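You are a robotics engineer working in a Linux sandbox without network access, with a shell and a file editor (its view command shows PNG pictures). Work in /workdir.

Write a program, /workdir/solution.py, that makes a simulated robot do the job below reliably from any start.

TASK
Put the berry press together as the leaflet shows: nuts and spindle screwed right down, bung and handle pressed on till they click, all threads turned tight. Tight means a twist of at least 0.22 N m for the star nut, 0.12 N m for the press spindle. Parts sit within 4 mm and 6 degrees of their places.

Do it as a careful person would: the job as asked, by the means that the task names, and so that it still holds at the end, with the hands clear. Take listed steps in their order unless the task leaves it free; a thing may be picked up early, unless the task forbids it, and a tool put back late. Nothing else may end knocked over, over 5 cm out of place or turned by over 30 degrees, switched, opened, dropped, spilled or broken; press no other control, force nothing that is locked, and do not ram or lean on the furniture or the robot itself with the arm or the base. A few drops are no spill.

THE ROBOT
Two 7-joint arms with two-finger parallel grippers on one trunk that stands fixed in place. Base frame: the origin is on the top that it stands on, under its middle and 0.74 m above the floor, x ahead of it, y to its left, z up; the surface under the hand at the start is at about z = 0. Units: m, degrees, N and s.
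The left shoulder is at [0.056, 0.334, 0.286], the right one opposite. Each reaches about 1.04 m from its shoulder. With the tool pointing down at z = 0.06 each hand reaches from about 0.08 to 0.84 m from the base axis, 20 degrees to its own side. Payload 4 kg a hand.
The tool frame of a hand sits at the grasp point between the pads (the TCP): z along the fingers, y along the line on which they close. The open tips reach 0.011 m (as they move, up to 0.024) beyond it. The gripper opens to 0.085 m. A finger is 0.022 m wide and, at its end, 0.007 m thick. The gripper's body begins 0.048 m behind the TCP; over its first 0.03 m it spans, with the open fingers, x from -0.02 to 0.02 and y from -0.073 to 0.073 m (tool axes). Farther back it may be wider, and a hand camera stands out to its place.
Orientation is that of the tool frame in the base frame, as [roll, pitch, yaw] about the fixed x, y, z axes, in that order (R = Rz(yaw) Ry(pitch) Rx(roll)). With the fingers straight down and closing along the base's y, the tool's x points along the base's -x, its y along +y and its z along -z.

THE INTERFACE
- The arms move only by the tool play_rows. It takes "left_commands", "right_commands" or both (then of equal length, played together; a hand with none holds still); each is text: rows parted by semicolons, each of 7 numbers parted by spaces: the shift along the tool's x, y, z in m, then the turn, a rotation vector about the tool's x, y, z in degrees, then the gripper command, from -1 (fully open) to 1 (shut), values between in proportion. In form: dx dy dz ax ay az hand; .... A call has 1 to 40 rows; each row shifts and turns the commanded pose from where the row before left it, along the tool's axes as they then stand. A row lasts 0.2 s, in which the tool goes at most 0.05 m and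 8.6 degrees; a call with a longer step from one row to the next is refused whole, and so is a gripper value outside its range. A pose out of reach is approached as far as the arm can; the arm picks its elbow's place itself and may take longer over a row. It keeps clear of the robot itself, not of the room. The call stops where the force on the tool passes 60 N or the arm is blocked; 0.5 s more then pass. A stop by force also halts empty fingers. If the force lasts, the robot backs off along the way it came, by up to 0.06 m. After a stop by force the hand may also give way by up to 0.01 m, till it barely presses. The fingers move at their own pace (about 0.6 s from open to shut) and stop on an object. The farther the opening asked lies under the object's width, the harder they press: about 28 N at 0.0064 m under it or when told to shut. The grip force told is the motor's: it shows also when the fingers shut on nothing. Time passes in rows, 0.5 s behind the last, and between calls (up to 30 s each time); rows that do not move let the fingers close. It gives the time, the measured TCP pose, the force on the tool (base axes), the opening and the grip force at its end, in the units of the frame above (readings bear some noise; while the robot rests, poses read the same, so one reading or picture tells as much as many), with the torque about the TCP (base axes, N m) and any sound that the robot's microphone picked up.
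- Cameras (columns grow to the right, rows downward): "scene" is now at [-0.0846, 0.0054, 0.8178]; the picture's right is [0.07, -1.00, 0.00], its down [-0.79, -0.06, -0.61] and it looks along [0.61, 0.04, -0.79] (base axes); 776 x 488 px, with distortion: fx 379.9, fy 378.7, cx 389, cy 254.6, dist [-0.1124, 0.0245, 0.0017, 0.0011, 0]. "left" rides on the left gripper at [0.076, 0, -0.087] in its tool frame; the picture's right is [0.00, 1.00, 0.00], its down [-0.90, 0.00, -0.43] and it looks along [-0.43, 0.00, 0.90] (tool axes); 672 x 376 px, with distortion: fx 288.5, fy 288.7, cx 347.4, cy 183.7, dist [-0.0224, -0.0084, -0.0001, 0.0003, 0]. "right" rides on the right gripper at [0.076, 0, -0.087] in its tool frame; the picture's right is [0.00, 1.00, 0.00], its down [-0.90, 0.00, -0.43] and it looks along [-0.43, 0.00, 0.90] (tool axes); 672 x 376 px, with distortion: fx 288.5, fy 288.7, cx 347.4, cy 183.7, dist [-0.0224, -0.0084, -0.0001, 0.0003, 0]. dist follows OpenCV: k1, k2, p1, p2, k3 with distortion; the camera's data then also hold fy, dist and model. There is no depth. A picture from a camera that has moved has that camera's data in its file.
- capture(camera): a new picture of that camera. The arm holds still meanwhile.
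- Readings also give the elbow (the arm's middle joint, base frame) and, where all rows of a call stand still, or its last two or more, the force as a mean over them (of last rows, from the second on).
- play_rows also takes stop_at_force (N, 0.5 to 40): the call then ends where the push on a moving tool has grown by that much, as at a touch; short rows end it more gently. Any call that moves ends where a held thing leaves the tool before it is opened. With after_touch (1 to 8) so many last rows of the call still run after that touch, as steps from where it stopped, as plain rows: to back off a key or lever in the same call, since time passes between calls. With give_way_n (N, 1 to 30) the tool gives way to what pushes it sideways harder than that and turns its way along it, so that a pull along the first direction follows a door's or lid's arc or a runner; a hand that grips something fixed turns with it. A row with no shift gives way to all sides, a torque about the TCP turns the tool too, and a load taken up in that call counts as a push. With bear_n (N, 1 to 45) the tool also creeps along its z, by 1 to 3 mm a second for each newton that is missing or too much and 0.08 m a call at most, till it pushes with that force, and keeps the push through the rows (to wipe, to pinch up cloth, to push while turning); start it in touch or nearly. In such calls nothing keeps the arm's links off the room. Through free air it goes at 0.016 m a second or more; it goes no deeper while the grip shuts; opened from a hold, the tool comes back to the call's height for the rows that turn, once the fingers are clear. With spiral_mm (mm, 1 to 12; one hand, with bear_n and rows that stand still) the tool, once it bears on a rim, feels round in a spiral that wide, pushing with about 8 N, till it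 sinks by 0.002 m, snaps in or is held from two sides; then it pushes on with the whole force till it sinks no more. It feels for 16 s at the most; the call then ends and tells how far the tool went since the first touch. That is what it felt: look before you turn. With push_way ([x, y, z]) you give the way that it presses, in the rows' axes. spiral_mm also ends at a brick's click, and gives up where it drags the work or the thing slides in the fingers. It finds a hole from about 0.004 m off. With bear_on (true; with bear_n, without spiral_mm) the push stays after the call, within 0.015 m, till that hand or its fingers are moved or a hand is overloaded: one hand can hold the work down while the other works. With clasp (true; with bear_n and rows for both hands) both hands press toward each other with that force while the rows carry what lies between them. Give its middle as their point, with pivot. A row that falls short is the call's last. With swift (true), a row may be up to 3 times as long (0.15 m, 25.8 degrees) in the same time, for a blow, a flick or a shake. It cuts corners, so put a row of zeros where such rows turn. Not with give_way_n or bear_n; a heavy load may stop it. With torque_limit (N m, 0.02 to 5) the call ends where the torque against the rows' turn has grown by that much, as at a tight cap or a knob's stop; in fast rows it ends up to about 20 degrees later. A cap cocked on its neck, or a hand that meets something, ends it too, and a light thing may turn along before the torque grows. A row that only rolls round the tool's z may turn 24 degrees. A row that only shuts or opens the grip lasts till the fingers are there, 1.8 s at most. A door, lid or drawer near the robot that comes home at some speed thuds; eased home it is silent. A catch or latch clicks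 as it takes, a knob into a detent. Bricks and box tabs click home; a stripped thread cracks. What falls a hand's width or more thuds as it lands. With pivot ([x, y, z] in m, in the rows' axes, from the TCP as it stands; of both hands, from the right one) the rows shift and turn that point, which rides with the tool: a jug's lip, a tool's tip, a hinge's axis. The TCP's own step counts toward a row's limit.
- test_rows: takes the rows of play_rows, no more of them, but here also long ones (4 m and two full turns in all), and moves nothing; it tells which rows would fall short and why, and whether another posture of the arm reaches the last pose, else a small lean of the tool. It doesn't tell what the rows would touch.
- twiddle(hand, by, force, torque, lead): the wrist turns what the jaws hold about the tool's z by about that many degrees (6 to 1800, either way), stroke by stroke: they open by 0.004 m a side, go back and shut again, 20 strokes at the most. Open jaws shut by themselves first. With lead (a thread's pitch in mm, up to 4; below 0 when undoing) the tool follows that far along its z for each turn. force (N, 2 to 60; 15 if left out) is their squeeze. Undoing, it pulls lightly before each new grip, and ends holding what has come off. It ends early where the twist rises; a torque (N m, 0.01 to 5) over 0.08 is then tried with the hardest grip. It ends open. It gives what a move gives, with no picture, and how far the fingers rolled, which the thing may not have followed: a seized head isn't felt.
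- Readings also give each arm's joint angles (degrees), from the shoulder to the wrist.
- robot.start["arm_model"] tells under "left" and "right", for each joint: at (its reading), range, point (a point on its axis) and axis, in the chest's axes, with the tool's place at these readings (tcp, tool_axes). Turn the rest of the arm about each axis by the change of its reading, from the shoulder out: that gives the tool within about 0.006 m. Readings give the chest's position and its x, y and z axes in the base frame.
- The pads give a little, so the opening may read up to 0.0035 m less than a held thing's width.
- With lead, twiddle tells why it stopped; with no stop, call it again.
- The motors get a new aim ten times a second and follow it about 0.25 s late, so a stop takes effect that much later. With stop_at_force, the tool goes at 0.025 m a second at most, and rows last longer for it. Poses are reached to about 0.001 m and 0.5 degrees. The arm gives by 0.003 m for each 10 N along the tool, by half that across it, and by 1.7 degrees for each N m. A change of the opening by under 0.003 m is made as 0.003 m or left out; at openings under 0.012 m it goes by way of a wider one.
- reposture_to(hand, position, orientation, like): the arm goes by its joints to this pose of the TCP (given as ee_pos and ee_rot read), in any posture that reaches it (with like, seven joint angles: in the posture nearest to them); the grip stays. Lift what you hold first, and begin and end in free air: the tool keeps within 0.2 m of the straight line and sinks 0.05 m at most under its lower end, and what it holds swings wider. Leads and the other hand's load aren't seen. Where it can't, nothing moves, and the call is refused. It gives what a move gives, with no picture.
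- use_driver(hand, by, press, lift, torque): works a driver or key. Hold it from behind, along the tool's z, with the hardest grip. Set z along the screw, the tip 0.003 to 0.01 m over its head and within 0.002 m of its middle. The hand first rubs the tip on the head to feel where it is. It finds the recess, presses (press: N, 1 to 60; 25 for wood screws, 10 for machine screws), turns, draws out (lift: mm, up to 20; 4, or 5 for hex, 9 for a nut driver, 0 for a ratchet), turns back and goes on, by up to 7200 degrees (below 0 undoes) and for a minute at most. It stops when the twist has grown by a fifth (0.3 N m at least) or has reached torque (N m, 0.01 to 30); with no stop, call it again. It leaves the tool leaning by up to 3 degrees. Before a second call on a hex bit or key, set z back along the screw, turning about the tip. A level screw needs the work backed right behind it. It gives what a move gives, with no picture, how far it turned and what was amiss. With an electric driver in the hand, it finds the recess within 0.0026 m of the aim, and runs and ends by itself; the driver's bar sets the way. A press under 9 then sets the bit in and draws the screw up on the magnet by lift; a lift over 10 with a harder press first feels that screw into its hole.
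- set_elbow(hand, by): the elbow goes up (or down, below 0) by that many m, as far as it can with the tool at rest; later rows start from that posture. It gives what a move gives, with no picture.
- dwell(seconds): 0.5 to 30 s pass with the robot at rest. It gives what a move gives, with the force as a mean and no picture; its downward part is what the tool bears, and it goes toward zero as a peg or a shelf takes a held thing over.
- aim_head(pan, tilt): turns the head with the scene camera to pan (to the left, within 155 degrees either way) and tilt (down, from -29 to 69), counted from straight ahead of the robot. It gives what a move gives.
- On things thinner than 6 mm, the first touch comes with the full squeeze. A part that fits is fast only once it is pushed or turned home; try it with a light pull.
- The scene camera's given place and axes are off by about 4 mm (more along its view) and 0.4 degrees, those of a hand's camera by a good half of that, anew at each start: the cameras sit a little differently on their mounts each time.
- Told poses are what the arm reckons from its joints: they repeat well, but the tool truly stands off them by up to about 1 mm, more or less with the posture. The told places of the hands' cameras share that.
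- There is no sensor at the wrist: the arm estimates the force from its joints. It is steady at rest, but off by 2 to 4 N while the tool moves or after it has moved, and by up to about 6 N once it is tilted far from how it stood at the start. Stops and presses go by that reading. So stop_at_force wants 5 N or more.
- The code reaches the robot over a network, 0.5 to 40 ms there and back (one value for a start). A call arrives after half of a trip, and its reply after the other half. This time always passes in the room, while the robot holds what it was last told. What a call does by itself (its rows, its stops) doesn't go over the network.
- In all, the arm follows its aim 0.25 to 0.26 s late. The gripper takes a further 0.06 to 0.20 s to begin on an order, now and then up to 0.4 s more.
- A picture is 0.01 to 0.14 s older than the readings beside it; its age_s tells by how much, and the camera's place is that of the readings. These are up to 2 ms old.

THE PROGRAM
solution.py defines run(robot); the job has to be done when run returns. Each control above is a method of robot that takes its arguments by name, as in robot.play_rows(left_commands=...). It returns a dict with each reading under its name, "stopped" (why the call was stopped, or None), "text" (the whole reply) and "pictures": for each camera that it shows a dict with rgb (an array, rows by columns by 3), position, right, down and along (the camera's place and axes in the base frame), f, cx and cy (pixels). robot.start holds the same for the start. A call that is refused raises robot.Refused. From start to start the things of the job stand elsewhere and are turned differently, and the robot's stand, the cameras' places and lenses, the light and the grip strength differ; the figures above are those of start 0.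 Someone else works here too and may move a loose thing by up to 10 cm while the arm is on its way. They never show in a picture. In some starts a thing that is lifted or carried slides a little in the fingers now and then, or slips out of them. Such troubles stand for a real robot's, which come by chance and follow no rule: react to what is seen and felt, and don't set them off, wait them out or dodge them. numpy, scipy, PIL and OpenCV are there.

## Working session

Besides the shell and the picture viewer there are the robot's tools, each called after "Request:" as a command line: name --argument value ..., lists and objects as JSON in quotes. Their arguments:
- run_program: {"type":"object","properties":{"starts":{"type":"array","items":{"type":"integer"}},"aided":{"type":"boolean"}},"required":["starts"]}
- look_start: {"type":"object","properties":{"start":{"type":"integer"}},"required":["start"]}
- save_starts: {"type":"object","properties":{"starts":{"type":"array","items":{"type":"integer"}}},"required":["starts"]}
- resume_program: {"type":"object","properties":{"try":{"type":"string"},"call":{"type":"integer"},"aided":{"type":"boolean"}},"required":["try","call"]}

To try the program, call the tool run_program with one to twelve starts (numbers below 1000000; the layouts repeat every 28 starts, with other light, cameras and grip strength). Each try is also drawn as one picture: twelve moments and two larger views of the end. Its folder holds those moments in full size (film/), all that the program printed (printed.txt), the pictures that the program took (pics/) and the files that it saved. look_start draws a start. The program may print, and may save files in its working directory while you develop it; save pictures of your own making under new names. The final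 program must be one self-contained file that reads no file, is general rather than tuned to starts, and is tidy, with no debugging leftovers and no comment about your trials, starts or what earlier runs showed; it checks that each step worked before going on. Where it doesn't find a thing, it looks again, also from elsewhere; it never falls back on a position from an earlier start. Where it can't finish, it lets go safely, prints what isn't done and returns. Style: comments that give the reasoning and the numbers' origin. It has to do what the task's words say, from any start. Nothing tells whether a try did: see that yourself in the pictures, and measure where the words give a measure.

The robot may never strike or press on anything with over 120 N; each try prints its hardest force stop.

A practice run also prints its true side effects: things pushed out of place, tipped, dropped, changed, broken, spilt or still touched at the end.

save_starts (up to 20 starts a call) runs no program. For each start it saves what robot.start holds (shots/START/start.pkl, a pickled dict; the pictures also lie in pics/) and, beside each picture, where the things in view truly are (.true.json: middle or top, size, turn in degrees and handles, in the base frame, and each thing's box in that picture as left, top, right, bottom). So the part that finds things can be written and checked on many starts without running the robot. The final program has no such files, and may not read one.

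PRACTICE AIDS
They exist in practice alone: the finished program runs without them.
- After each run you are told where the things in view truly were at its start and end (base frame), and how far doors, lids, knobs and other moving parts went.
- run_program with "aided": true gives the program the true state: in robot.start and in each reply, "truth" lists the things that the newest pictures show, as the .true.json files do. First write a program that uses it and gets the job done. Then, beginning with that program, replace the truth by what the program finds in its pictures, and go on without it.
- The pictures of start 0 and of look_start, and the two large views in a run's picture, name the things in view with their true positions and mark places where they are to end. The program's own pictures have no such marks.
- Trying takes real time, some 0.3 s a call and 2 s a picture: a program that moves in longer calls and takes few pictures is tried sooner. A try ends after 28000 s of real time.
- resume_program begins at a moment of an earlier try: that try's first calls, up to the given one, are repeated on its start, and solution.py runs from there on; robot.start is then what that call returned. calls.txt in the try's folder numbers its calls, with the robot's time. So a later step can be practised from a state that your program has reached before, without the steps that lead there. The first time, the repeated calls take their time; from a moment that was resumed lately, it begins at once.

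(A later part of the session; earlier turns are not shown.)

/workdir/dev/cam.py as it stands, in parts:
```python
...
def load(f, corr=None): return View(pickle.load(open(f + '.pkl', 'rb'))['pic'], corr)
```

```bash
cd /workdir && cat src/s2_parts.py src/s4_vision.py
```

```text
# ---------------------------------------------------------------------------------------------------
# The things. Each is drawn as it sits in the finished press, with its origin in the middle of its
# underside. The sizes are measured from close pictures.

ACROSS = np.c_[Y, Z, X]  # axes of a solid that is drawn in the y-z plane and runs along x
ROUND = turn(Z, np.arange(0, 360, 10))
HALF_TURN = turn(Z, (0, 180))


class Kind:
    """What is known of a sort of thing beforehand.

    spins: the turns about its z that leave it unchanged; reversible: it may also be turned end over end.
    rests: the tilts about its x at which it can lie. grain: the spacing, in mm, of the places tried in a search.
    """

    def __init__(self, solids, spins=EYE[None], reversible=False, rests=(0,), grain=3, step=2, colour=None):
        self.shape, self.spins, self.colour, self.grain = Shape(solids, step), spins, colour, grain * MM
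        self.reversible, self.rests = reversible, rests
        self.symmetries = pose(spins)
        if reversible:
            self.symmetries = np.r_[self.symmetries, self.symmetries @ pose(turn(X, 180), Z * self.shape.high[2])]
        painted = [s for s in solids if s.colour == colour]
        self.painted = np.concatenate([s.surface(self.shape.size / 25) for s in painted])

    def lying(self, R):
        """The poses with rotations R that have the middle over the origin and the lowest point at z = 0."""
        shift = -(R @ self.shape.middle)
        shift[..., 2] = -(R[..., 2, :] @ self.shape.points.T).min(-1)
        return pose(R, shift)

    def attitudes(self):
        """Every rest at every heading, so close that the ends move by two grains; those that look alike once."""
        headings = turn(Z, np.linspace(0, 360, 4 * math.ceil(np.pi * self.shape.size / self.grain / 8), endpoint=False))
        kept = np.zeros((0, 3, 3))
        for R in (headings @ turn(X, self.rests)[:, None]).reshape(-1, 3, 3):
            if len(self.spins) == len(ROUND):
                alike = angle((R @ self.symmetries[:, :3, 2:3])[:, None, :, 0], kept[:, :, 2]) < 1
            else:
                alike = np.einsum("sij,kij->sk", R @ self.symmetries[:, :3, :3], kept) > 2.9997
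            if not alike.any():
                kept = np.r_[kept, R[None]]
        return self.lying(kept)


def star(radius, width):
    """The nut's six lobes, as three crossed bars with cut corners."""
    bar = [(-width, 14), (-3, radius), (3, radius), (width, 14)]
    return [Solid(8, 22, outline=bar + [(-x, -y) for x, y in bar], axes=turn(Z, a), bore=4.6, colour="grey")
            for a in (30, 90, 150)]


ROD = 0.085  # the rods stand this far to either side of the tub's middle
OUTLET = np.array([0, -0.077, 0])
BASE = Kind([Solid(0, 18, outline=[(107, 71), (-107, 71), (-107, -50), (-30, -94), (30, -94), (107, -50)], colour="red"),
             Solid(18, 42, 65, bore=61), Solid(18, 22, 61, rims=(), sides=False),
             Solid(18, 42, 13, bore=6.2, at=OUTLET / MM),
             *(Solid(18, 177, 5, at=(side * ROD / MM, 0, 0)) for side in (1, -1))], grain=8, step=4, colour="red")
BOARD = Kind([Solid(0, 9, outline=box(-150, 150, -145, 145), colour="green")], HALF_TURN, grain=12, step=10, colour="green")
LEAFLET = Kind([Solid(-210, 210, outline=[(-93, 5), (-89, 3), (61, 263), (57, 265)], axes=ACROSS, colour="grey"),
                Solid(0, 5, outline=box(-210, 210, -96, 96), colour="grey"),
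                Solid(-130, 130, outline=[(-85, 5), (60, 5), (45, 225)], axes=ACROSS, rims=(), sides=False)],
               grain=14, step=12, colour="grey")
TALL_HOLDER = Kind([Solid(0, 30, 15, bore=6.5, colour="wood")], ROUND, colour="wood")
LOW_HOLDER = Kind([Solid(0, 13, 13, bore=6.5, colour="wood")], ROUND, colour="wood")

BUNG = Kind([Solid(0, 14, 5.2, 6, colour="yellow"), Solid(14, 17, 9.5, colour="yellow"), Solid(17, 36, 8, colour="yellow")],
            ROUND, rests=(0, 94, 180), grain=2.5, step=1.5, colour="yellow")
PLATE = Kind([Solid(0, 6, 58, colour="grey"), Solid(6, 10, 42, 39.6, colour="grey"), Solid(10, 30, 11, colour="grey")],
             ROUND, rests=(0, 153), grain=5, step=3, colour="grey")
BASKET = Kind([Solid(0, 85, 50.8, bore=43.2, colour="wood")], ROUND, reversible=True, rests=(0, 90), grain=5, step=3,
              colour="wood")
RAM = Kind([Solid(0, 10, 41.5, colour="wood"), Solid(10, 91, 12, colour="wood")], ROUND, rests=(0, 110), grain=4, step=3,
           colour="wood")
SLEEVE = Kind([Solid(0, 132, 9.5, bore=5.4)], ROUND, reversible=True, rests=(0, 90))
YOKE = Kind([Solid(0, 16, outline=box(-102, 102, -15, 15), colour="red"), Solid(16, 22, 13, bore=6.5)],
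            HALF_TURN, rests=(0, 90, 180), grain=5, step=3, colour="red")
NUT = Kind([Solid(0, 8, 9.5, bore=4.6, colour="grey"), Solid(8, 22, 16.3, bore=4.6, colour="grey")], ROUND,
           rests=(0, 52, 90, 180), step=1.5, colour="grey")
SPINDLE = Kind([Solid(0, 60, 6, colour="grey"), Solid(60, 76, 15, colour="grey"), Solid(76, 92, 5, colour="grey")],
               ROUND, rests=(0, 82), step=1.5, colour="grey")
HANDLE = Kind([Solid(0, 14, 12, bore=5.5, rims=(0,), colour="grey"), Solid(14, 24, 12, rims=(1,), colour="grey"),
               *(Solid(a, b, r, at=(0, 0, 14), axes=ACROSS, rims=rims, colour="grey")
                 for a, b, r, rims in ((-38, 38, 5, ()), (-52, -38, 8, (0, 1)), (38, 52, 8, (0, 1))))],
              HALF_TURN, rests=(0, 45, 90, 135, 180), grain=4, step=1.5, colour="grey")


# ---------------------------------------------------------------------------------------------------
# Seeing.

# Paints as (ln R/G, ln B/G), which doesn't change with the brightness. Glare turns red into pink.
PAINTS = {"green": [(0.0, -0.2)], "grey": [(0.11, -0.11)], "wood": [(0.24, -0.36), (0.38, -0.46), (0.5, -0.6)],
          "red": [(0.33, -0.1), (0.6, -0.13), (1.0, -0.2)], "yellow": [(0.33, -0.9), (0.37, -1.3)]}


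def sample(image, uv):
    """The image's values at pixel places, interpolated; 0 outside."""
    places = uv.reshape(-1, 2).astype(np.float32)
    rows = np.resize(places, (len(places) // 1024 + 1, 1024, 2))  # remap takes no more than 32767 rows
    values = cv2.remap(image, rows, None, cv2.INTER_LINEAR)
    return values.reshape((-1,) + image.shape[2:])[:len(places)].reshape(uv.shape[:-1] + image.shape[2:])


class View:
    """One picture, freed of its lens distortion, and where it was taken."""

    def __init__(self, picture, hand=None):
        self.K = np.array([[picture["f"], 0, picture["cx"]], [0, picture["fy"], picture["cy"]], [0, 0, 1]])
        size = picture["rgb"].shape[1::-1]
        maps = cv2.initUndistortRectifyMap(self.K, np.array(picture["dist"], float), None, self.K, size, cv2.CV_32FC1)
        self.rgb = cv2.remap(picture["rgb"], *maps, cv2.INTER_CUBIC, borderMode=cv2.BORDER_REPLICATE)
        self.hand, self.own, self.cache = hand, [], {}
        self.free = np.zeros(size[::-1], np.uint8)  # the pixels that aren't taken up by the hand itself
        self.free[2:-2, 2:-2] = 1
        if hand is None:
            axes = Rotation.from_matrix(np.c_[picture["right"], picture["down"], picture["along"]])
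            self.tool = pose(axes.as_matrix(), picture["position"])
            return
        self.tool = hand.T
        self.own = [(shape, hand.T) for shape in hand_at(hand.gap)]
        for solid in (s for shape, _ in self.own for s in shape.solids):
            local = apply(inverse(hand.mount), solid.surface(0.02))
            if local[:, 2].min() > 0.01:
                cv2.fillConvexPoly(self.free, cv2.convexHull(self.pixels(local).astype(np.int32)), 0)
        self.free = cv2.erode(self.free, np.ones((5, 5), np.uint8))

    @property
    def T(self):
        return self.tool @ self.hand.mount if self.hand else self.tool

    def pixels(self, local):
        """Where points given in the camera's frame show."""
        return local[..., :2] / np.maximum(local[..., 2:], 1e-3) * self.K.diagonal()[:2] + self.K[:2, 2]

    def project(self, points):
        return self.pixels(apply(inverse(self.T), points))

    def across(self, local, directions):
        """Unit vectors in the picture at right angles to edges given in the camera's frame."""
        return unit(self.pixels(local + 1e-4 * directions) - self.pixels(local))[..., ::-1] * (-1, 1)

    def cached(self, key, make):
        if key not in self.cache:
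            self.cache[key] = make()
        return self.cache[key]

    @property
    def tone(self):
        """The picture with its shadows lifted a little, since the fingers and several parts are black."""
        return self.cached("tone", lambda: cv2.GaussianBlur(255 * (self.rgb / np.float32(255)) ** 0.7, (0, 0), 0.6))

    def grain(self, blur):
        """Per pixel (cos 2a, sin 2a, free) of the gradient's direction a, fading to 0 where there is no edge."""
        def make():
            dx, dy = (cv2.Sobel(self.tone, cv2.CV_32F, *order) / 8 for order in ((1, 0), (0, 1)))
            xx, yy, xy = (cv2.GaussianBlur((a * b).sum(2), (0, 0), blur) for a, b in ((dx, dx), (dy, dy), (dx, dy)))
            total = xx + yy + 25 / math.sqrt(blur)  # the picture's noise gives about a fifth of this
            return np.dstack([(xx - yy) / total, 2 * xy / total, np.ones_like(xx)]) * self.free[..., None]
        return self.cached(("grain", blur), make)

    def paint(self, colour):
        """Per pixel, how likely it has that paint."""
        def make():
            logs = np.log(cv2.GaussianBlur(self.rgb.astype(np.float32), (0, 0), 0.8) + 2)
            u, v = logs[..., 0] - logs[..., 1], logs[..., 2] - logs[..., 1]
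            odds = {name: sum(((u - a) ** 2 + (v - b) ** 2 + 0.004) ** -3 for a, b in shades)
                    for name, shades in PAINTS.items()}
            return odds[colour] / sum(odds.values()) * self.free
        return self.cached(colour, make)

    def nearest_edges(self, uv, across, reach):
        """For each place, how far along `across` the likeliest edge lies (px), and a weight for it."""
        offsets = np.arange(-2 * reach - 2, 2 * reach + 3) / 2
        along = across[:, ::-1] * (-1, 1)
        strips = (uv[:, None, None] + across[:, None, None] * offsets[:, None, None]
                  + along[:, None, None] * np.array([-1.5, -0.5, 0.5, 1.5])[:, None])
        profile = sample(self.tone, strips).mean(2)
        slope = norm(profile[:, 2:] - profile[:, :-2])
        before, here, after = slope[:, :-2], slope[:, 1:-1], slope[:, 2:]
        merit = (here >= before) * (here > after) * here / (here + 15) * np.exp(-0.5 * (offsets[2:-2] / (0.6 * reach)) ** 2)
        best = np.arange(len(uv)), merit.argmax(1)
        before, here, after = before[best], here[best], after[best]
        vertex = np.clip(0.25 * (before - after) / np.minimum(before - 2 * here + after, -1e-6), -0.25, 0.25)
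        return offsets[2:-2][best[1]] + vertex, (merit[best] > 0) * here ** 2 / (here ** 2 + 100)

    def edges(self, shape, T, others=()):
        """The edges of a shape at pose T that this picture shows, in the shape's frame."""
        points, directions = shape.edges(apply(inverse(T), self.T[:3, 3])[0])
        uv = self.project(apply(T, points))
        shown = ((uv > 6) & (uv < np.subtract(self.free.shape[::-1], 7))).all(1)
        for other, at in [*self.own, *others]:
            local = inverse(at)
            shown[shown] = ~other.hides(apply(local @ T, points[shown]), apply(local, self.T[:3, 3])[0], 1.0 * MM)
        return points[shown], directions[shown]


def align(sights, spread, start=np.zeros(6), reaches=(6, 4, 3, 2, 2)):
    """The small shift and turn (see nudge) that lays model edges on those of the pictures.

    A sight is (view, A, points, directions), where A takes the nudged points into the camera's frame.
    `spread` is the error expected beforehand in each of the six. Edges are sought ever closer (`reaches`, px).
    """
    v = np.array(start, float)
    for reach in reaches:
        rows, wanted, weights = [np.zeros((0, 6))], [[]], [[]]
        for view, A, points, directions in (s for s in sights if len(s[2])):
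            moved = apply(nudge(v), points)
            local = apply(A, moved)
            uv, across = view.pixels(local), view.across(local, directions @ (A @ nudge(v))[:3, :3].T)
            offset, weight = view.nearest_edges(uv, across, reach)
            pull = across * view.K.diagonal()[:2] / local[:, 2:]
            pull = np.c_[pull, -(pull * local[:, :2]).sum(1) / local[:, 2]] @ A[:3, :3]
            rows.append(np.c_[pull, np.cross(moved - v[:3], pull)])
            wanted.append(offset)
            weights.append(weight / 4)  # neighbouring points share their errors
        J, wanted, weights = map(np.concatenate, (rows, wanted, weights))
        change = np.zeros(6)
        for scale in (1.0, 0.4, 0.3, 0.3):  # Cauchy weights leave out stray edges
            w = weights / (1 + ((wanted - J @ change) / (scale * reach)) ** 2)
            change = np.linalg.solve(J.T * w @ J + np.diag(spread ** -2.0), J.T * w @ wanted - v / spread ** 2)
        v += change
    return v


def spread_of(shift_mm, turn_degrees):
    return np.r_[np.broadcast_to(shift_mm, 3) * MM, np.radians(np.broadcast_to(turn_degrees, 3))]


def refine(shape, T, views, spread, others=(), reaches=(6, 4, 3, 2, 2), frame=None):
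    """The pose near T that fits the pictures best. `spread` counts in `frame`, else level about the shape's middle."""
    frame = pose(p=apply(T, shape.middle)[0]) if frame is None else frame
    inner, sights = inverse(frame) @ T, []
    for view in views:
        points, directions = view.edges(shape, T, others)
        sights.append((view, inverse(view.T) @ frame, apply(inner, points), directions @ inner[:3, :3].T))
    return frame @ nudge(align(sights, spread, reaches=reaches)) @ inner


def agreement(grain, across):
    """1 where the picture has an edge that runs as the model's does, 0 on plain or cluttered ground."""
    return grain[..., 0] * (across[..., 0] ** 2 - across[..., 1] ** 2) + grain[..., 1] * 2 * across.prod(-1)


def support(kind, T, views, others=()):
    """How well the pictures bear out a thing at pose T, from about 0 to 1."""
    total, count, paint = 0.0, 0, []
    for view in views:
        points, directions = view.edges(kind.shape, T, others)
        if len(points):
            A = inverse(view.T) @ T
            local = apply(A, points)
            uv, across = view.pixels(local), view.across(local, directions @ A[:3, :3].T)
            offset, _ = view.nearest_edges(uv, across, 2)
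            total += (agreement(sample(view.grain(0.8), uv + across * offset[:, None]), across)
                      / (1 + (offset / 1.2) ** 4)).sum()
            count += len(points)
            if kind.colour:
                uv = view.project(apply(T, kind.painted))
                paint.append((sample(view.paint(kind.colour), uv).sum(), sample(view.free, uv).sum()))
    painted, seen = np.sum(paint, 0) if paint else (1, 1)
    return total / (count + 20) * min(1.0, 0.3 + 1.4 * painted / max(seen, 1))


# Directions spread evenly over the sphere, about 13 degrees apart, for which outlines are kept.
_height = np.linspace(-0.996, 0.996, 240)
BEARINGS = np.einsum("nij,nj->ni", turn(Z, 137.508 * np.arange(240)), np.outer(np.sqrt(1 - _height ** 2), X) + np.outer(_height, Z))


@functools.lru_cache(None)
def outline(kind, bearing):
    """48 of the edge points that show from one of the BEARINGS, with their directions."""
    edges = np.stack(kind.shape.edges(kind.shape.middle + BEARINGS[bearing] * max(0.35, 2 * kind.shape.size)))
    return edges[:, np.linspace(0, edges.shape[1] - 1, 48).astype(int)]


def candidates(kind, views, spots, count):
    """The poses, a few cm or a turn apart, whose outline fits the pictures best with the thing lying on one of `spots`."""
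    shape, attitudes = kind.shape, kind.attitudes
    if kind.colour:  # only where some of its paint shows in most of the pictures
        paint, seen = 0, 1e-3
        for view in views:
            width = int(0.6 * shape.size * view.K[0, 0] / norm(view.T[:3, 3] - spots.mean(0))) | 1
            uv = view.project(spots + Z * shape.middle.min(initial=0.015, where=shape.middle > 0.001))
            free = sample(view.free, uv)
            paint, seen = paint + (sample(cv2.blur(view.paint(kind.colour), (width, width)), uv) > 0.12) * free, seen + free
        spots = spots[paint / seen > 0.6]
    found = []
    cells = np.floor(spots[:, :2] / max(0.06, 8 * kind.grain))
    for cell in np.unique(cells, axis=0):
        here = spots[(cells == cell).all(1)]
        total, seen = 0, 24.0
        for view in views:
            A = inverse(view.T) @ shifted(attitudes, here.mean(0))
            bearings = (inverse(A)[:, :3, 3] - shape.middle) @ BEARINGS.T
            points, directions = np.stack([outline(kind, b) for b in bearings.argmax(1)], 1)
            local = apply(A, points)
            across = view.across(local, directions @ np.swapaxes(A[:, :3, :3], 1, 2))
            moves = (here - here.mean(0)) @ view.T[:3, :3]
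            blur = round(0.6 * kind.grain * view.K[0, 0] / norm(local.mean((0, 1))))
            grain = sample(view.grain(min(max(blur, 1), 5)), view.pixels(local + moves[:, None, None]))
            total, seen = total + agreement(grain, across).sum(-1), seen + grain[..., 2].sum(-1)
        scores = total / seen
        for i, j in zip(*np.unravel_index(np.argsort(-scores, axis=None)[:300], scores.shape)):
            found.append((scores[i, j], shifted(attitudes[j], here[i])))
    kept = []
    for score, T in sorted(found, key=lambda f: -f[0]):
        if all(apart(kind, T, other) > 3 * kind.grain for other in kept):
            kept.append(T)
            if len(kept) == count:
                break
    return kept


def apart(kind, A, B):
    """How far the thing's corners move between two poses, its symmetries aside."""
    corners = np.array(list(itertools.product(*zip(kind.shape.low, kind.shape.high))))
    return norm(apply(A @ kind.symmetries, corners) - apply(B, corners)).max(1).min()
```

```bash
cd /workdir && cat src/s3_arm.py src/s5_hand.py
```

```text
# ---------------------------------------------------------------------------------------------------
# The robot's own shape and kinematics.

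OPEN = 0.085
DOWN = np.diag([-1.0, 1.0, -1.0])  # fingers straight down, camera looking along the base's x
# The hand camera's nominal mount, as the task gives it: 25.5 degrees off the fingers' direction.
MOUNT = pose(turn(Y, -25.47) @ turn(Z, 90), (0.0757, 0, -0.0867))


def tip(gap):
    """How far the finger tips reach past the TCP: they swing on 57 mm links, 11 mm open to 24 mm shut."""
    return math.sqrt(0.057 ** 2 - (gap / 2 - 0.0055) ** 2) - 0.033


@functools.lru_cache(None)
def gripper(gap_mm):
    """The hand at an opening, in the tool frame: (the two fingers, all that is behind them)."""
    half, end = gap_mm / 2, tip(gap_mm * MM) / MM
    knuckle = np.interp(gap_mm, (0, 85), (62, 69)), np.interp(gap_mm, (0, 85), (-64, -87))
    pad = [(half, end), (half + 7, end), (half + 7, end - 37.5), (half, end - 37.5)]
    finger = box(half + 7, half + 14, end - 45, end - 6)
    links = [(half + 3, end - 39), (half + 15, end - 35), (half + 32, end - 47), knuckle, (38, -93), (5, -80)]
    fingers = [Solid(-11, 11, outline=np.multiply(o, (s, 1)), axes=ACROSS) for o in (pad, finger) for s in (1, -1)]
    body = [Solid(-19.5, 19.5, outline=np.multiply(links, (s, 1)), axes=ACROSS) for s in (1, -1)]
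    body += [Solid(-70, -48, outline=box(-20, 20, -20, 20)), Solid(-140, -70, 40), Solid(-260, -140, 47),
             Solid(-105, -70, outline=box(40, 94, -16, 16)),  # the camera
             Solid(-115, -80, outline=box(-60, -35, -17, 17)), Solid(-170, -140, outline=box(30, 75, -47, 47))]
    return Shape(fingers, 2), Shape(body, 6)


def hand_at(gap):
    return gripper(round(min(max(gap, 0), OPEN) / MM))


class Arm:
    """Kinematics of one 7-joint arm, for stacks of postures."""

    RADIUS = 0.06  # of the links at their thickest, the joints

    def __init__(self, start, side):
        model, chest = start["arm_model"][side], np.array(start["chest position"])
        self.at, self.range = np.array(model["at"]), np.array(model["range"])
        self.pivots, self.axes = np.array(model["point"]) + chest, unit(model["axis"])
        self.tool = pose(Rotation.from_matrix(np.array(model["tool_axes"]).T).as_matrix(), model["tcp"] + chest)
        # With all joints at 0 the arm stands straight up: that gives its lengths and each joint's sense.
        places, tools, axes = (v[0] for v in self.forward(np.zeros((1, 7))))
        self.shoulder = np.r_[places[0, :2], places[1, 2]]
        self.upper, self.fore, self.hand = np.diff(np.r_[places[1::2, 2], tools[2, 3]])
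        self.sense = np.sign([axis @ way for axis, way in zip(axes, (Z, Y, Z, Y, Z, Y, Z))])
        self.upright, self.outward = tools[:3, :3], np.sign(self.shoulder[1])

    def forward(self, q):
        """The joints' places, the tool's pose and the joints' axes."""
        T, places, axes = np.tile(np.eye(4), (len(q), 1, 1)), [], []
        for pivot, axis, change in zip(self.pivots, self.axes, (q - self.at).T):
            places.append(T[:, :3, :3] @ pivot + T[:, :3, 3])
            axes.append(T[:, :3, :3] @ axis)
            R = turn(axis, change)
            T = T @ pose(R, pivot - R @ pivot)
        return np.stack(places, 1), T @ self.tool, np.stack(axes, 1)

    def ideal(self, T, swivel, flip):
        """Joint angles of an arm without sideways offsets. Swivel 0 is elbow up, above 0 it goes outward."""
        wrist = T[:, :3, 3] - self.hand * T[:, :3, 2] - self.shoulder
        span, way = norm(wrist), unit(wrist)
        bend = np.degrees(np.arccos(np.clip(
            (span ** 2 - self.upper ** 2 - self.fore ** 2) / (2 * self.upper * self.fore), -1, 1)))
        along = np.minimum((self.upper ** 2 - self.fore ** 2 + span ** 2) / (2 * span), self.upper - 1e-6)
        up, a = unit(Z - way * way[:, 2:]), np.radians(swivel)[:, None]
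        elbow = along[:, None] * way + np.sqrt(self.upper ** 2 - along ** 2)[:, None] * (
            np.cos(a) * up + np.sin(a) * np.cross(up, way) * self.outward)

        def bearing(v):
            return np.degrees(np.arctan2(v[:, 1], v[:, 0]))

        pan, lift = bearing(elbow), angle(elbow, Z)
        R = turn(Z, pan) @ turn(Y, lift)
        roll = bearing(np.einsum("nji,nj->ni", R, wrist - elbow))
        W = np.swapaxes(R @ turn(Z, roll) @ turn(Y, bend), 1, 2) @ T[:, :3, :3] @ self.upright.T
        return np.c_[pan, lift, roll, bend, bearing(W[:, :, 2] * flip[:, None]), angle(W[:, :, 2], Z) * flip,
                     bearing(W[:, 2] * (-1, 1, 1) * flip[:, None])] * self.sense

    def solve(self, T, swivel, flip):
        """Joint angles for poses. A second pass makes up for the real links' offsets of a few mm."""
        miss = T[:, :3, 3] - self.forward(self.ideal(T, swivel, flip))[1][:, :3, 3]
        return self.ideal(shifted(T, miss), swivel, flip)

    def strain(self, q):
        """A cost that grows near the joints' ends and the stretched elbow; infinite within 8 degrees of them."""
        room = np.minimum(q - self.range[:, 0], self.range[:, 1] - q)
        return np.where(room.min(-1) < 8, np.inf, (np.maximum(0, 35 - room) ** 2).sum(-1) / 10)

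    def postures(self, T):
        """For each pose a choice of postures, and a cost of each that favours a high elbow."""
        swivel, flip = np.array(list(itertools.product((-15, 5, 25, 45, 65), (1, -1)))).T
        q = self.solve(np.repeat(T, len(flip), 0), np.tile(swivel, len(T)), np.tile(flip, len(T)))
        q = q.reshape(len(T), len(flip), 7)
        return q, self.strain(q) + 1.5 * np.abs(swivel - 10)

    def follow(self, q, T):
        """The postures at poses T if the arm goes there from posture q with its elbow kept as it is."""
        _, elbow, wrist = self.forward(q[None])[0][0, 1::2] - self.shoulder
        way = unit(wrist)
        up = unit(Z - way * way[2])
        swivel = math.degrees(math.atan2(elbow @ np.cross(up, way) * self.outward, elbow @ up))
        return self.solve(T, np.full(len(T), swivel), np.full(len(T), np.sign(q[5] * self.sense[5])))

    def spine(self, q):
        """Points along the upper arm, the forearm and the wrist."""
        shoulder, elbow, wrist, flange = np.moveaxis(self.forward(q)[0][:, (1, 3, 5, 6), None], 1, 0)
        share = np.linspace(0.125, 1, 8)[:, None]
        return np.concatenate([shoulder + share * (elbow - shoulder), elbow + share * (wrist - elbow),
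                               wrist + share[2:6:2] * (flange - wrist)], 1)


# ---------------------------------------------------------------------------------------------------
# The room as far as it is known, and a hand that moves in it.

class Trouble(Exception):
    """A step has failed, but may be tried again."""


class Lost(Trouble):
    """The part has left the fingers."""


class Thing:
    def __init__(self, name, kind):
        self.name, self.kind, self.shape = name, kind, kind.shape
        self.T = None  # its pose while it is known to lie somewhere
        self.views = []  # the pictures that show it there

    def distance(self, points, far):
        return self.shape.distance(apply(inverse(self.T), points), far)

    def middle(self):
        return apply(self.T, self.shape.middle)[0]


class Room:
    """The known things. Off the work area other furniture may stand, so the arms stay high there."""

    FAR = 0.03  # clearances are not told apart beyond this
    HIGH = 0.52  # taller than kitchen utensils on a neighbouring table

    def __init__(self):
        self.things, self.hands = [], []
        self.floor = 0.27  # until the things are found, everything up to the leaflet's height is taken
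        self.area = Solid(-1e3, 1e3, outline=box(0, 950, -550, 550))

    def placed(self):
        return [thing for thing in self.things if thing.T is not None]

    def mark_area(self):
        """The work area: round the things and the shoulders, with 0.17 m to spare for a hand."""
        points = [apply(thing.T, thing.shape.points[::10]) for thing in self.placed()]
        points += [np.r_[hand.arm.shoulder + 0.1 * ring(8), [hand.home(0)[0][:3, 3]]] for hand in self.hands]
        points = np.concatenate(points)
        points = cv2.convexHull(points[:, :2].astype(np.float32)) + 0.17 * ring(8)[:, :2]
        hull = cv2.convexHull(points.reshape(-1, 2).astype(np.float32))
        self.area = Solid(-1e3, 1e3, outline=cv2.approxPolyDP(hull, 0.01, True)[:, 0] / MM)

    def distance(self, points, far, but=()):
        result = np.minimum(points[..., 2] - self.floor, far)
        result = np.minimum(result, np.maximum(-self.area.distance(points), points[..., 2] - self.HIGH))
        for thing in self.placed():
            if thing not in but:
                result = np.minimum(result, thing.distance(points, far))
        return result


class Hand:
    def __init__(self, robot, room, side):
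        self.robot, self.room, self.side, self.arm = robot, room, side, Arm(robot.start, side)
        self.mount = MOUNT  # refined by calibrate()
        self.load = self.hold = None  # the part in the fingers, and its pose in the tool frame
        self.opening = OPEN  # as commanded
        self.read(robot.start)
        self.aim = self.T  # the commanded pose, from which rows count
        room.hands.append(self)

    @property
    def other(self):
        return next(hand for hand in self.room.hands if hand is not self)

    def read(self, reply):
        turned = Rotation.from_euler("xyz", reply[self.side + "_ee_rot"], degrees=True).as_matrix()
        self.T, self.q = pose(turned, reply[self.side + "_ee_pos"]), np.array(reply[self.side + "_joint angles"])
        self.gap = reply[self.side + "_finger_gap"]

    def call(self, control, **arguments):
        reply = getattr(self.robot, control)(**arguments)
        for hand in self.room.hands:
            hand.read(reply)
        return reply

    # Clearance

    def distance(self, points, far):
        """Distance of points from this hand, its arm and what it holds."""
        local = apply(inverse(self.T), points)
        found = [shape.distance(local, far) for shape in hand_at(self.gap)]
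        if self.load:
            found.append(self.load.shape.distance(apply(inverse(self.hold), local), far))
        spine = self.arm.spine(self.q[None])[0]
        squares = (points ** 2).sum(-1)[..., None] - 2 * points @ spine.T + (spine ** 2).sum(1)
        return np.min(found + [np.sqrt(squares.min(-1).clip(0)) - Arm.RADIUS], 0)

    def clearance(self, T, q, gap, carried=None, but=(), alone=False):
        """The room left at tool poses T with postures q. `carried` are points held in the tool frame.

        The gripper's body and the arm are known less well than the fingers and get 4 and 15 mm more.
        """
        fingers, body = hand_at(gap)
        near = fingers.points if carried is None else np.r_[fingers.points, carried]
        result = np.full(len(T), Room.FAR)
        for points, spare in ((apply(T, near), 0), (apply(T, body.points), 0.004),
                              (self.arm.spine(q), Arm.RADIUS + 0.015)):
            found = self.room.distance(points, Room.FAR + spare, but)
            if not alone:
                found = np.minimum(found, self.other.distance(points, Room.FAR + spare + 0.01) - 0.01)
            result = np.minimum(result, found.min(1) - spare)
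        return result

    def carried(self):
        return apply(self.hold, self.load.shape.points) if self.load else None

    def ranked(self, T, extra=0.0, start=None):
        """Poses that the arm can take, the easiest first: (cost, index, posture)."""
        q, cost = self.arm.postures(T)
        way = np.abs(q - (self.q if start is None else start))
        cost = cost + 0.2 * way.max(-1) + 0.05 * way.sum(-1) + np.reshape(extra, (-1, 1))
        best = cost.argmin(1)
        cost = cost.min(1)
        return [(cost[i], i, q[i, best[i]]) for i in np.argsort(cost) if np.isfinite(cost[i])]

    # Moves

    def play(self, rows, **options):
        """Plays rows of shifts and turns with the present grip, and stops at the first call that is cut short."""
        grip = 1 - 2 * self.opening / OPEN
        for first in range(0, len(rows), 40):
            text = "; ".join(" ".join(f"{v:.5f}" for v in (*row, grip)) for row in rows[first:first + 40])
            reply = self.call("play_rows", **{self.side + "_commands": text}, **options)
            if reply["stopped"] or "bear_n" in options:
                self.aim = self.T
                break
        self.check_load()
        return reply

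    def check_load(self):
        if self.load and self.gap < 0.002:  # the thinnest thing held, the plate's rim, is 6 mm
            part, self.load = self.load, None
            raise Lost(f"the {part.name} has left the fingers")

    def glide(self, goal, step=0.03, **options):
        """Goes to a pose in a straight line."""
        change = inverse(self.aim) @ goal
        degrees = math.degrees(Rotation.from_matrix(change[:3, :3]).magnitude())
        count = max(1, math.ceil(norm(change[:3, 3]) / step), math.ceil(degrees / 6))
        path = between(self.aim, goal, np.linspace(0, 1, count + 1))
        steps = inverse(path[:-1]) @ path[1:]
        self.aim = goal
        return self.play(np.c_[steps[:, :3, 3], Rotation.from_matrix(steps[:, :3, :3]).as_rotvec(degrees=True)],
                         **options)

    def set_gap(self, gap):
        self.opening = min(gap, OPEN)
        self.play(np.zeros((1, 6)))

    def leg(self, a, b):
        """The least clearance between two postures, less what is wanted there; None if the arm won't go that way."""
        count = max(4, math.ceil(np.abs(b - a).max() / 4))
        q = a + np.linspace(0, 1, count + 1)[:, None] * (b - a)
        T = self.arm.forward(q)[1]
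        p = T[:, :3, 3]
        # reposture_to keeps within 0.2 m of the straight line and 0.05 m under its lower end.
        if norm(p - np.linspace(p[0], p[-1], len(p))).max() > 0.18 or p[:, 2].min() < p[[0, -1], 2].min() - 0.04:
            return None
        room = self.clearance(T, q, self.gap, self.carried())
        wanted = np.minimum(room[0] + 0.1 * norm(p - p[0]), room[-1] + 0.1 * norm(p - p[-1])) - 0.003
        return (room - np.minimum(wanted, 0.02)).min()

    def route(self, goal, q):
        """Stops (pose, posture) that lead to the goal: straight there, or raised at either end, or by way of home."""
        def raised(T, posture):
            inward = unit((self.arm.shoulder - T[:3, 3]) * (1, 1, 0))
            poses = shifted(T, [Z * up + inward * back for up, back in ((0.07, 0), (0.17, 0), (0.12, 0.1), (0.25, 0.15))])
            postures = self.arm.follow(posture, poses)
            usable = np.isfinite(self.arm.strain(postures)) & (
                self.clearance(poses, postures, self.gap, self.carried()) > 0.01)
            return [[]] + [[stop] for stop, ok in zip(zip(poses, postures), usable) if ok]

        def length(stops):
            return np.abs(np.diff([self.q] + [s[1] for s in stops], axis=0)).max(1).sum() + 15 * len(stops)

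        halfway = self.home((self.q[6] + q[6]) / 2)
        routes = [a + b + c + [(goal, q)] for a in raised(self.T, self.q) for b in ([], [halfway]) for c in raised(goal, q)]
        leg = functools.lru_cache(None)(lambda a, b: self.leg(np.array(a), np.array(b)))
        for stops in sorted(routes, key=length):
            postures = [tuple(self.q)] + [tuple(s[1]) for s in stops]
            if all((leg(a, b) or -1) > 0 for a, b in zip(postures, postures[1:])):
                return stops
        return None

    def travel(self, goal, q):
        """Goes to a pose by the joints, round whatever is in the way."""
        stops = self.route(goal, q)
        if stops is None:
            raise Trouble(f"the {self.side} arm finds no free way")
        for T, posture in stops:
            angles = Rotation.from_matrix(T[:3, :3]).as_euler("xyz", degrees=True)
            try:
                reply = self.call("reposture_to", hand=self.side, position=T[:3, 3].tolist(),
                                  orientation=angles.tolist(), like=posture.tolist())
            except self.robot.Refused as refusal:
                raise Trouble(f"the {self.side} arm refuses to move: {refusal}") from None
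            self.aim = self.T if reply["stopped"] else T
            self.check_load()
            if reply["stopped"]:
                raise Trouble(f"the {self.side} arm was stopped: {reply['stopped']}")

    def home(self, wrist):
        """A high pose on the arm's own side, out of the other's way, with the last joint at `wrist`."""
        T = pose(DOWN, self.arm.shoulder * (0, 1.1, 0) + (0.42, 0, 0.40))
        q = self.arm.solve(T[None], np.array([10]), np.array([1]))
        q[0, 6] = wrist
        return self.arm.forward(q)[1][0], q[0]

    def park(self):
        T, q = self.home(np.clip(self.q[6], -100, 100))
        if norm(T[:3, 3] - self.T[:3, 3]) > 0.02:
            self.travel(T, q)

    # Pictures

    def picture(self):
        self.call("dwell", seconds=0.5)  # the arm still creeps for a moment after a move
        self.check_load()
        return View(self.robot.capture(camera=self.side)["pictures"][self.side], self)

    def look(self, target, distance, earlier=()):
        """A picture of a point from about that far, from a side that the earlier pictures lack."""
        heading, slant, scale = np.array(list(itertools.product(range(0, 360, 20), (15, 30, 45), (1, 1.3, 1.7)))).T
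        # The point is put 8 degrees over the picture's middle, clear of the fingers.
        sight = np.einsum("nij,j->ni", turn(Z, heading) @ turn(Y, -slant), -Z)
        R = turn(Z, heading) @ turn(Y, 25.5 - 8 - slant) @ DOWN
        T = pose(R, target - sight * (distance * scale)[:, None] - R @ MOUNT[:3, 3])
        cost = 150 * (scale - 1) + np.abs(slant - 25)
        for view in earlier:
            cost = cost + 4 * np.maximum(0, 40 - angle(sight, target - view.T[:3, 3]))
        for _, i, q in self.ranked(T, cost):
            if self.clearance(T[i][None], q[None], self.gap)[0] > 0.02 and self.route(T[i], q):
                self.travel(T[i], q)
                return self.picture()
        raise Trouble(f"the {self.side} camera can't be brought over {np.round(target, 2)}")
```

```bash
cd /workdir && cat dev/e20.py tmp/mock.py tmp/tab2.py tmp/mont.py tmp/fing4.py; python -c "
import pickle
d=pickle.load(open('runs/020_start1/log.pkl','rb'))
print(d.keys()); e=d['log'][0]; print(e.keys(), e['pic'].keys()); 
for t in d['truth']: print(t)
"
```

```text
import pickle
class View:
    def __init__(s, pic, hand):
        s.pic = pic; s.tool = hand.T; s.gap = hand.gap; s.side = hand.side; s.T = hand.T @ hand.mount
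class K:
    def __init__(s, shape): s.shape = shape
LEAF = K(Shape([Solid(-210, 210, outline=[(-96, 0), (96, 0), (62, 265), (52, 265)], axes=ACROSS)], 8))
BOARD = K(Shape([Solid(0, 9, outline=box(-150, 150, -145, 145))], 8))
def run(robot):
    room = Room(); H = {s: Hand(robot, room, s) for s in ('left', 'right')}
    tr = {t['name']: t for t in robot.start['truth']}; log = []; truths = [robot.start['truth']]
    def add(n, k):
        t = Thing(n, k); t.T = pose(turn(Z, tr[n]['yaw']), [*tr[n]['centre'][:2], 0]); room.things.append(t); return t
    add('berry press leaflet', LEAF); pb = add('press parts board', BOARD)
    if 'press fittings board' not in tr: tr['press fittings board'] = dict(yaw=45, centre=[.75, .28])
    fb = add('press fittings board', BOARD); base = np.r_[tr['berry press base']['centre'][:2], .02]
    room.floor = .18; room.mark_area()
    cap = robot.capture
    class R2:
        def __getattr__(s, n): return getattr(robot, n)
        def capture(s, camera):
            r = cap(camera=camera); truths.append(r.get('truth')); return r
    for h in H.values(): h.robot = R2()
    def keep(tag, v): log.append(dict(tag=tag, pic=v.pic, tool=v.tool, gap=v.gap, side=v.side, truth=truths[-1]))
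    H['right'].park()
    for side, b in (('left', fb), ('right', pb)):
        h = H[side]
        for tag, c, d in (('board', b.T[:3, 3], .38), ('base', base, .3)):
            V = []
            for k in range(3):
                V.append(h.look(c, d, V)); keep(tag, V[-1]); print(side, tag, h.q, V[-1].T[:3, 3].round(2))
        h.park()
    pickle.dump(dict(log=log, scene=robot.start['pictures']['scene'], truth=truths[0], end=cap(camera='scene')), open('log.pkl', 'wb'))
import sys,pickle,copy; sys.path.insert(0,'tmp')
from tab2 import truth
import numpy as np
from scipy.spatial.transform import Rotation
class Mock:
    class Refused(Exception): pass
    def __init__(s,n):
        s.start=pickle.load(open(f'shots/{n}/start.pkl','rb')); s.start['truth']=truth(n); s.st={k:v for k,v in s.start.items() if k not in('pictures','truth')}; s.st['stopped']=None; s.t=0
    def reposture_to(s,hand,position,orientation,like):
        s.t+=np.abs(np.array(like)-s.st[hand+'_joint angles']).max()/18+1
        s.st.update({hand+'_ee_pos':position,hand+'_ee_rot':orientation,hand+'_joint angles':like}); return s.st
    def dwell(s,seconds): return s.st
    def capture(s,camera): return {'pictures':{camera:None}}
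import json,glob,pickle
import numpy as np
def truth(s):
    th={}
    for c in ['scene','left','right']:
        d=json.load(open(f'shots/{s}/pics/000_{c}.true.json'))
        for t in d['things']:
            if 'centre' in t: th[(t['name'],tuple(t['centre']))]=t
    return list(th.values())
if __name__=='__main__':
  rel={}
  for s in range(28):
    T=truth(s)
    for bn,names in (('press fittings board',['press yoke','spacer sleeve','star nut','press spindle','press handle','outlet bung']),('press parts board',['drain plate','press basket','wooden ram'])):
        b=[t for t in T if t['name']==bn]
        if not b: continue
        b=b[0]; a=np.radians(b['yaw']); R=np.array([[np.cos(a),np.sin(a)],[-np.sin(a),np.cos(a)]])
        rel.setdefault(bn,[]).append((*b['centre'][:2],b['yaw']))
        for t in T:
            if t['name'] in names:
                p=R@(np.array(t['centre'][:2])-b['centre'][:2])
                rel.setdefault(t['name'],[]).append((round(p[0]*1000),round(p[1]*1000),int((t['yaw']-b['yaw']+180)%360-180)))
  for k,v in rel.items(): print(k,' '.join(str(x).replace(' ','') for x in v))
import cv2,numpy as np,sys
# usage: mont.py dir out cols scale crop(x0,y0,x1,y1 or -) names...
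d,out,cols,s,crop=sys.argv[1],sys.argv[2],int(sys.argv[3]),float(sys.argv[4]),sys.argv[5]
ims=[]
for n in sys.argv[6:]:
    flip=n.endswith('!'); n=n.rstrip('!')
    im=cv2.imread(f'{d}/{n}.png')
    if crop!='-':
        x0,y0,x1,y1=map(int,crop.split(',')); im=im[y0:y1,x0:x1]
    if flip: im=im[::-1,::-1]
    im=cv2.resize(im,None,fx=s,fy=s,interpolation=cv2.INTER_CUBIC)
    cv2.putText(im,n[-28:],(4,14),0,0.5,(0,255,255),1)
    ims.append(im)
H=max(i.shape[0] for i in ims); W=max(i.shape[1] for i in ims)
ims=[cv2.copyMakeBorder(i,0,H-i.shape[0],0,W-i.shape[1],0) for i in ims]
while len(ims)%cols: ims.append(np.zeros_like(ims[0]))
cv2.imwrite(out,np.vstack([np.hstack(ims[i:i+cols]) for i in range(0,len(ims),cols)]))
exec(open('dev/g0.py').read())
import pickle
from scipy.optimize import least_squares
np.set_printoptions(linewidth=200,suppress=True,precision=2)
def pad_edges(G):
    y0,th,w,zt,wt,xo,zb,sp=np.array(G)*MM; zc=.004; P=[];D=[]
    for s in(-1,1):
        for a,b in (((wt,y0+.001,zt),(wt,y0+th-.001,zt)),((wt*.8,y0,zt),(-wt*.8,y0,zt)),((-w,y0,zc-.002),(-w,y0,zb+.004)),((w,y0+.002,zb),(w,y0+th-.001,zb)),((w,y0+th,zc-.002),(w,y0+th,zb+.002))):
            a=(np.array(a)+[xo,sp*(zt-a[2])/.0375,0])*[1,s,1]; b=(np.array(b)+[xo,sp*(zt-b[2])/.0375,0])*[1,s,1]; n=10
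            P.append(a+np.outer((np.arange(n)+.5)/n,b-a)); D.append(np.tile(unit(b-a),(n,1)))
    return np.concatenate(P),np.concatenate(D)
G=np.array([42.8,7.1,10.7,10.4,9.1,0,-27.,0])
V=[]
for s in range(28):
    st=pickle.load(open(f'shots/{s}/start.pkl','rb'))
    for h in('left','right'): V.append(View(st['pictures'][h],CAMT))
SIG=np.array([.0015]*3+[.003]*3)
def fitone(v,G):
    P,D=pad_edges(G); best=None
    # coarse: shifts
    gx=np.arange(-5,5.1,.5)*MM; cand=np.array([(a,b,c,0,0,0) for a in gx for b in gx for c in(-.003,-.0015,0,.0015,.003)])
    v.T=CAMT; uv,n,s,g=v.profile(P,D,24); g=g/(g+15)
    sc=[]
    for c in cand:
        v.T=CAMT@pose(p=c[:3]); o=((v.project(P)-uv)*n).sum(1); sc.append(g[np.arange(len(g)),np.clip(np.round((o-s[0])*2).astype(int),0,len(s)-1)].mean())
    c=cand[np.argmax(sc)]
    for reach in(3,2,2):
        v.T=CAMT@twist(c); uv,n,s,g=v.profile(P,D,reach); off,w=peaks(s,g,reach)
        def f(c):
            v.T=CAMT@twist(c); return np.r_[np.sqrt(w)*(((v.project(P)-uv)*n).sum(1)-off),c/SIG*0.7]
        c=least_squares(f,c,loss='cauchy',f_scale=0.7,x_scale=SIG).x
    v.T=CAMT@twist(c); return c,uv,n,off,w
for it in range(5):
    F=[fitone(v,G) for v in V]; C=np.array([f[0] for f in F])
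    C0=C-C.mean(0)
    def f(x):
        P,D=pad_edges(x); o=[]
        for k,(v,(c,uv,n,off,w)) in enumerate(zip(V,F)):
            v.T=CAMT@twist(C0[k]); o+=[np.sqrt(w)*(((v.project(P)-uv)*n).sum(1)-off)]
        return np.concatenate(o+[(x-G)*.01])
    r=least_squares(f,G,loss='cauchy',f_scale=.7); G=r.x
    print(G,'mean',C.mean(0)*[1e3,1e3,1e3,57,57,57],'sd',C.std(0)*[1e3,1e3,1e3,57,57,57],np.median(np.abs(r.fun)))
print(C[:2]*[1e3,1e3,1e3,57,57,57])
L=pickle.load(open('runs/008_start0/log.pkl','rb'))
for l in L[::3]: print(l[0],fitone(View(l[4],CAMT),G)[0]*[1e3,1e3,1e3,57,57,57])
dict_keys(['log', 'scene', 'truth', 'end'])
dict_keys(['tag', 'pic', 'tool', 'gap', 'side', 'truth']) dict_keys(['position', 'right', 'down', 'along', 'f', 'cx', 'cy', 'fy', 'dist', 'model', 'age_s', 'rgb'])
{'name': 'berry press base', 'centre': [0.529, 0.066, 0.089], 'size': [0.216, 0.181, 0.177], 'yaw': 144.0, 'tilt': 0, 'foot_top_z': [0.0, 0.177]}
{'name': 'drain plate', 'centre': [0.464, -0.169, 0.024], 'size': [0.116, 0.116, 0.03], 'yaw': 179.0, 'tilt': 0, 'foot_top_z': [0.009, 0.039]}
{'name': 'press basket', 'centre': [0.309, -0.217, 0.052], 'size': [0.104, 0.102, 0.085], 'yaw': -47.0, 'tilt': 0, 'foot_top_z': [0.009, 0.094]}
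{'name': 'wooden ram', 'centre': [0.278, -0.044, 0.055], 'size': [0.083, 0.083, 0.091], 'yaw': 159.0, 'tilt': 0, 'foot_top_z': [0.009, 0.1]}
{'name': 'press yoke', 'centre': [0.728, 0.254, 0.02], 'size': [0.204, 0.03, 0.022], 'yaw': 47.0, 'tilt': 0, 'foot_top_z': [0.009, 0.031]}
{'name': 'spacer sleeve', 'centre': [0.601, 0.269, 0.075], 'size': [0.019, 0.019, 0.132], 'yaw': 45.0, 'tilt': 0, 'foot_top_z': [0.009, 0.141]}
{'name': 'spacer sleeve', 'centre': [0.651, 0.318, 0.075], 'size': [0.019, 0.019, 0.132], 'yaw': 45.0, 'tilt': 0, 'foot_top_z': [0.009, 0.141]}
{'name': 'star nut', 'centre': [0.742, 0.127, 0.02], 'size': [0.037, 0.032, 0.022], 'yaw': 45.0, 'tilt': 0, 'foot_top_z': [0.009, 0.031]}
{'name': 'star nut', 'centre': [0.785, 0.228, 0.02], 'size': [0.037, 0.032, 0.022], 'yaw': -9.0, 'tilt': 0, 'foot_top_z': [0.009, 0.031]}
{'name': 'press spindle', 'centre': [0.75, 0.415, 0.021], 'size': [0.03, 0.03, 0.092], 'yaw': -88.0, 'tilt': 82, 'foot_top_z': [0.0, 0.043]}
{'name': 'press handle', 'centre': [0.833, 0.359, 0.021], 'size': [0.104, 0.024, 0.024], 'yaw': 135.0, 'tilt': 0, 'foot_top_z': [0.009, 0.033]}
{'name': 'outlet bung', 'centre': [0.85, 0.199, 0.018], 'size': [0.019, 0.019, 0.036], 'yaw': 20.0, 'tilt': 93, 'foot_top_z': [0.008, 0.029]}
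{'name': 'berry press leaflet', 'centre': [0.378, 0.297, 0.133], 'size': [0.42, 0.193, 0.265], 'yaw': 48.0, 'tilt': 0, 'foot_top_z': [0.0, 0.265]}
{'name': 'press parts board', 'centre': [0.333, -0.138, 0.005], 'size': [0.3, 0.29, 0.009], 'yaw': 43.0, 'tilt': 0, 'foot_top_z': [0.0, 0.009]}
{'name': 'press fittings board', 'centre': [0.75, 0.276, 0.02], 'size': [0.3, 0.29, 0.039], 'yaw': 45.0, 'tilt': 0, 'foot_top_z': [0.0, 0.039]}
```

View /workdir/start0/pics/000_scene.png

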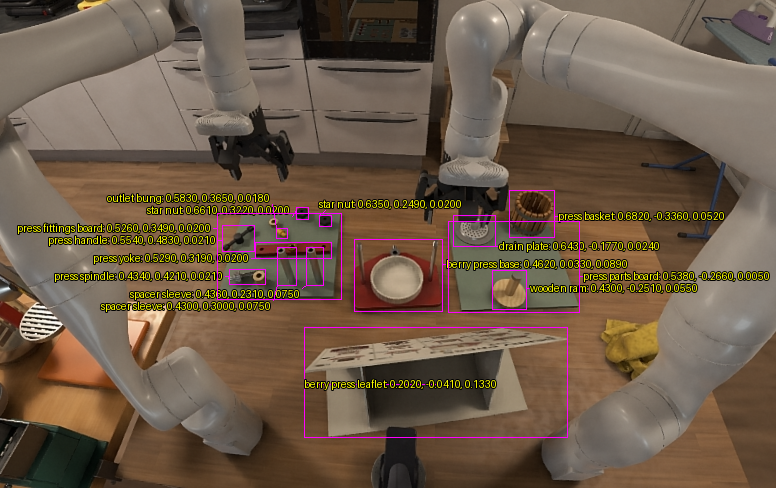

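```bash
cd /workdir && cat > tmp/ds.py <<'E'
import pickle,cv2,numpy as np,sys
s=sys.argv[1]
d=pickle.load(open(f'runs/020_start{s}/log.pkl','rb'))
ims=[d['log'][i]['pic']['rgb'] for i in map(int,sys.argv[2:])]
while len(ims)%2: ims.append(ims[0]*0)
cv2.imwrite('tmp/a.png',np.vstack([np.hstack(ims[i:i+2]) for i in range(0,len(ims),2)])[...,::-1])
E
python tmp/ds.py 1 0 1 2 3 6 9; ls runs/020_start1 runs/020_start1/pics
```

```text
runs/020_start1:
calls.txt
film
film.png
log.pkl
pics
printed.txt
solution.py

runs/020_start1/pics:
000_left.json
000_left.png
000_right.json
000_right.png
000_scene.json
000_scene.png
006_left.json
006_left.png
010_left.json
010_left.png
014_left.json
014_left.png
017_left.json
017_left.png
021_left.json
021_left.png
025_left.json
025_left.png
030_right.json
030_right.png
034_right.json
034_right.png
038_right.json
038_right.png
042_right.json
042_right.png
046_right.json
046_right.png
050_right.json
050_right.png
053_scene.json
053_scene.png
```

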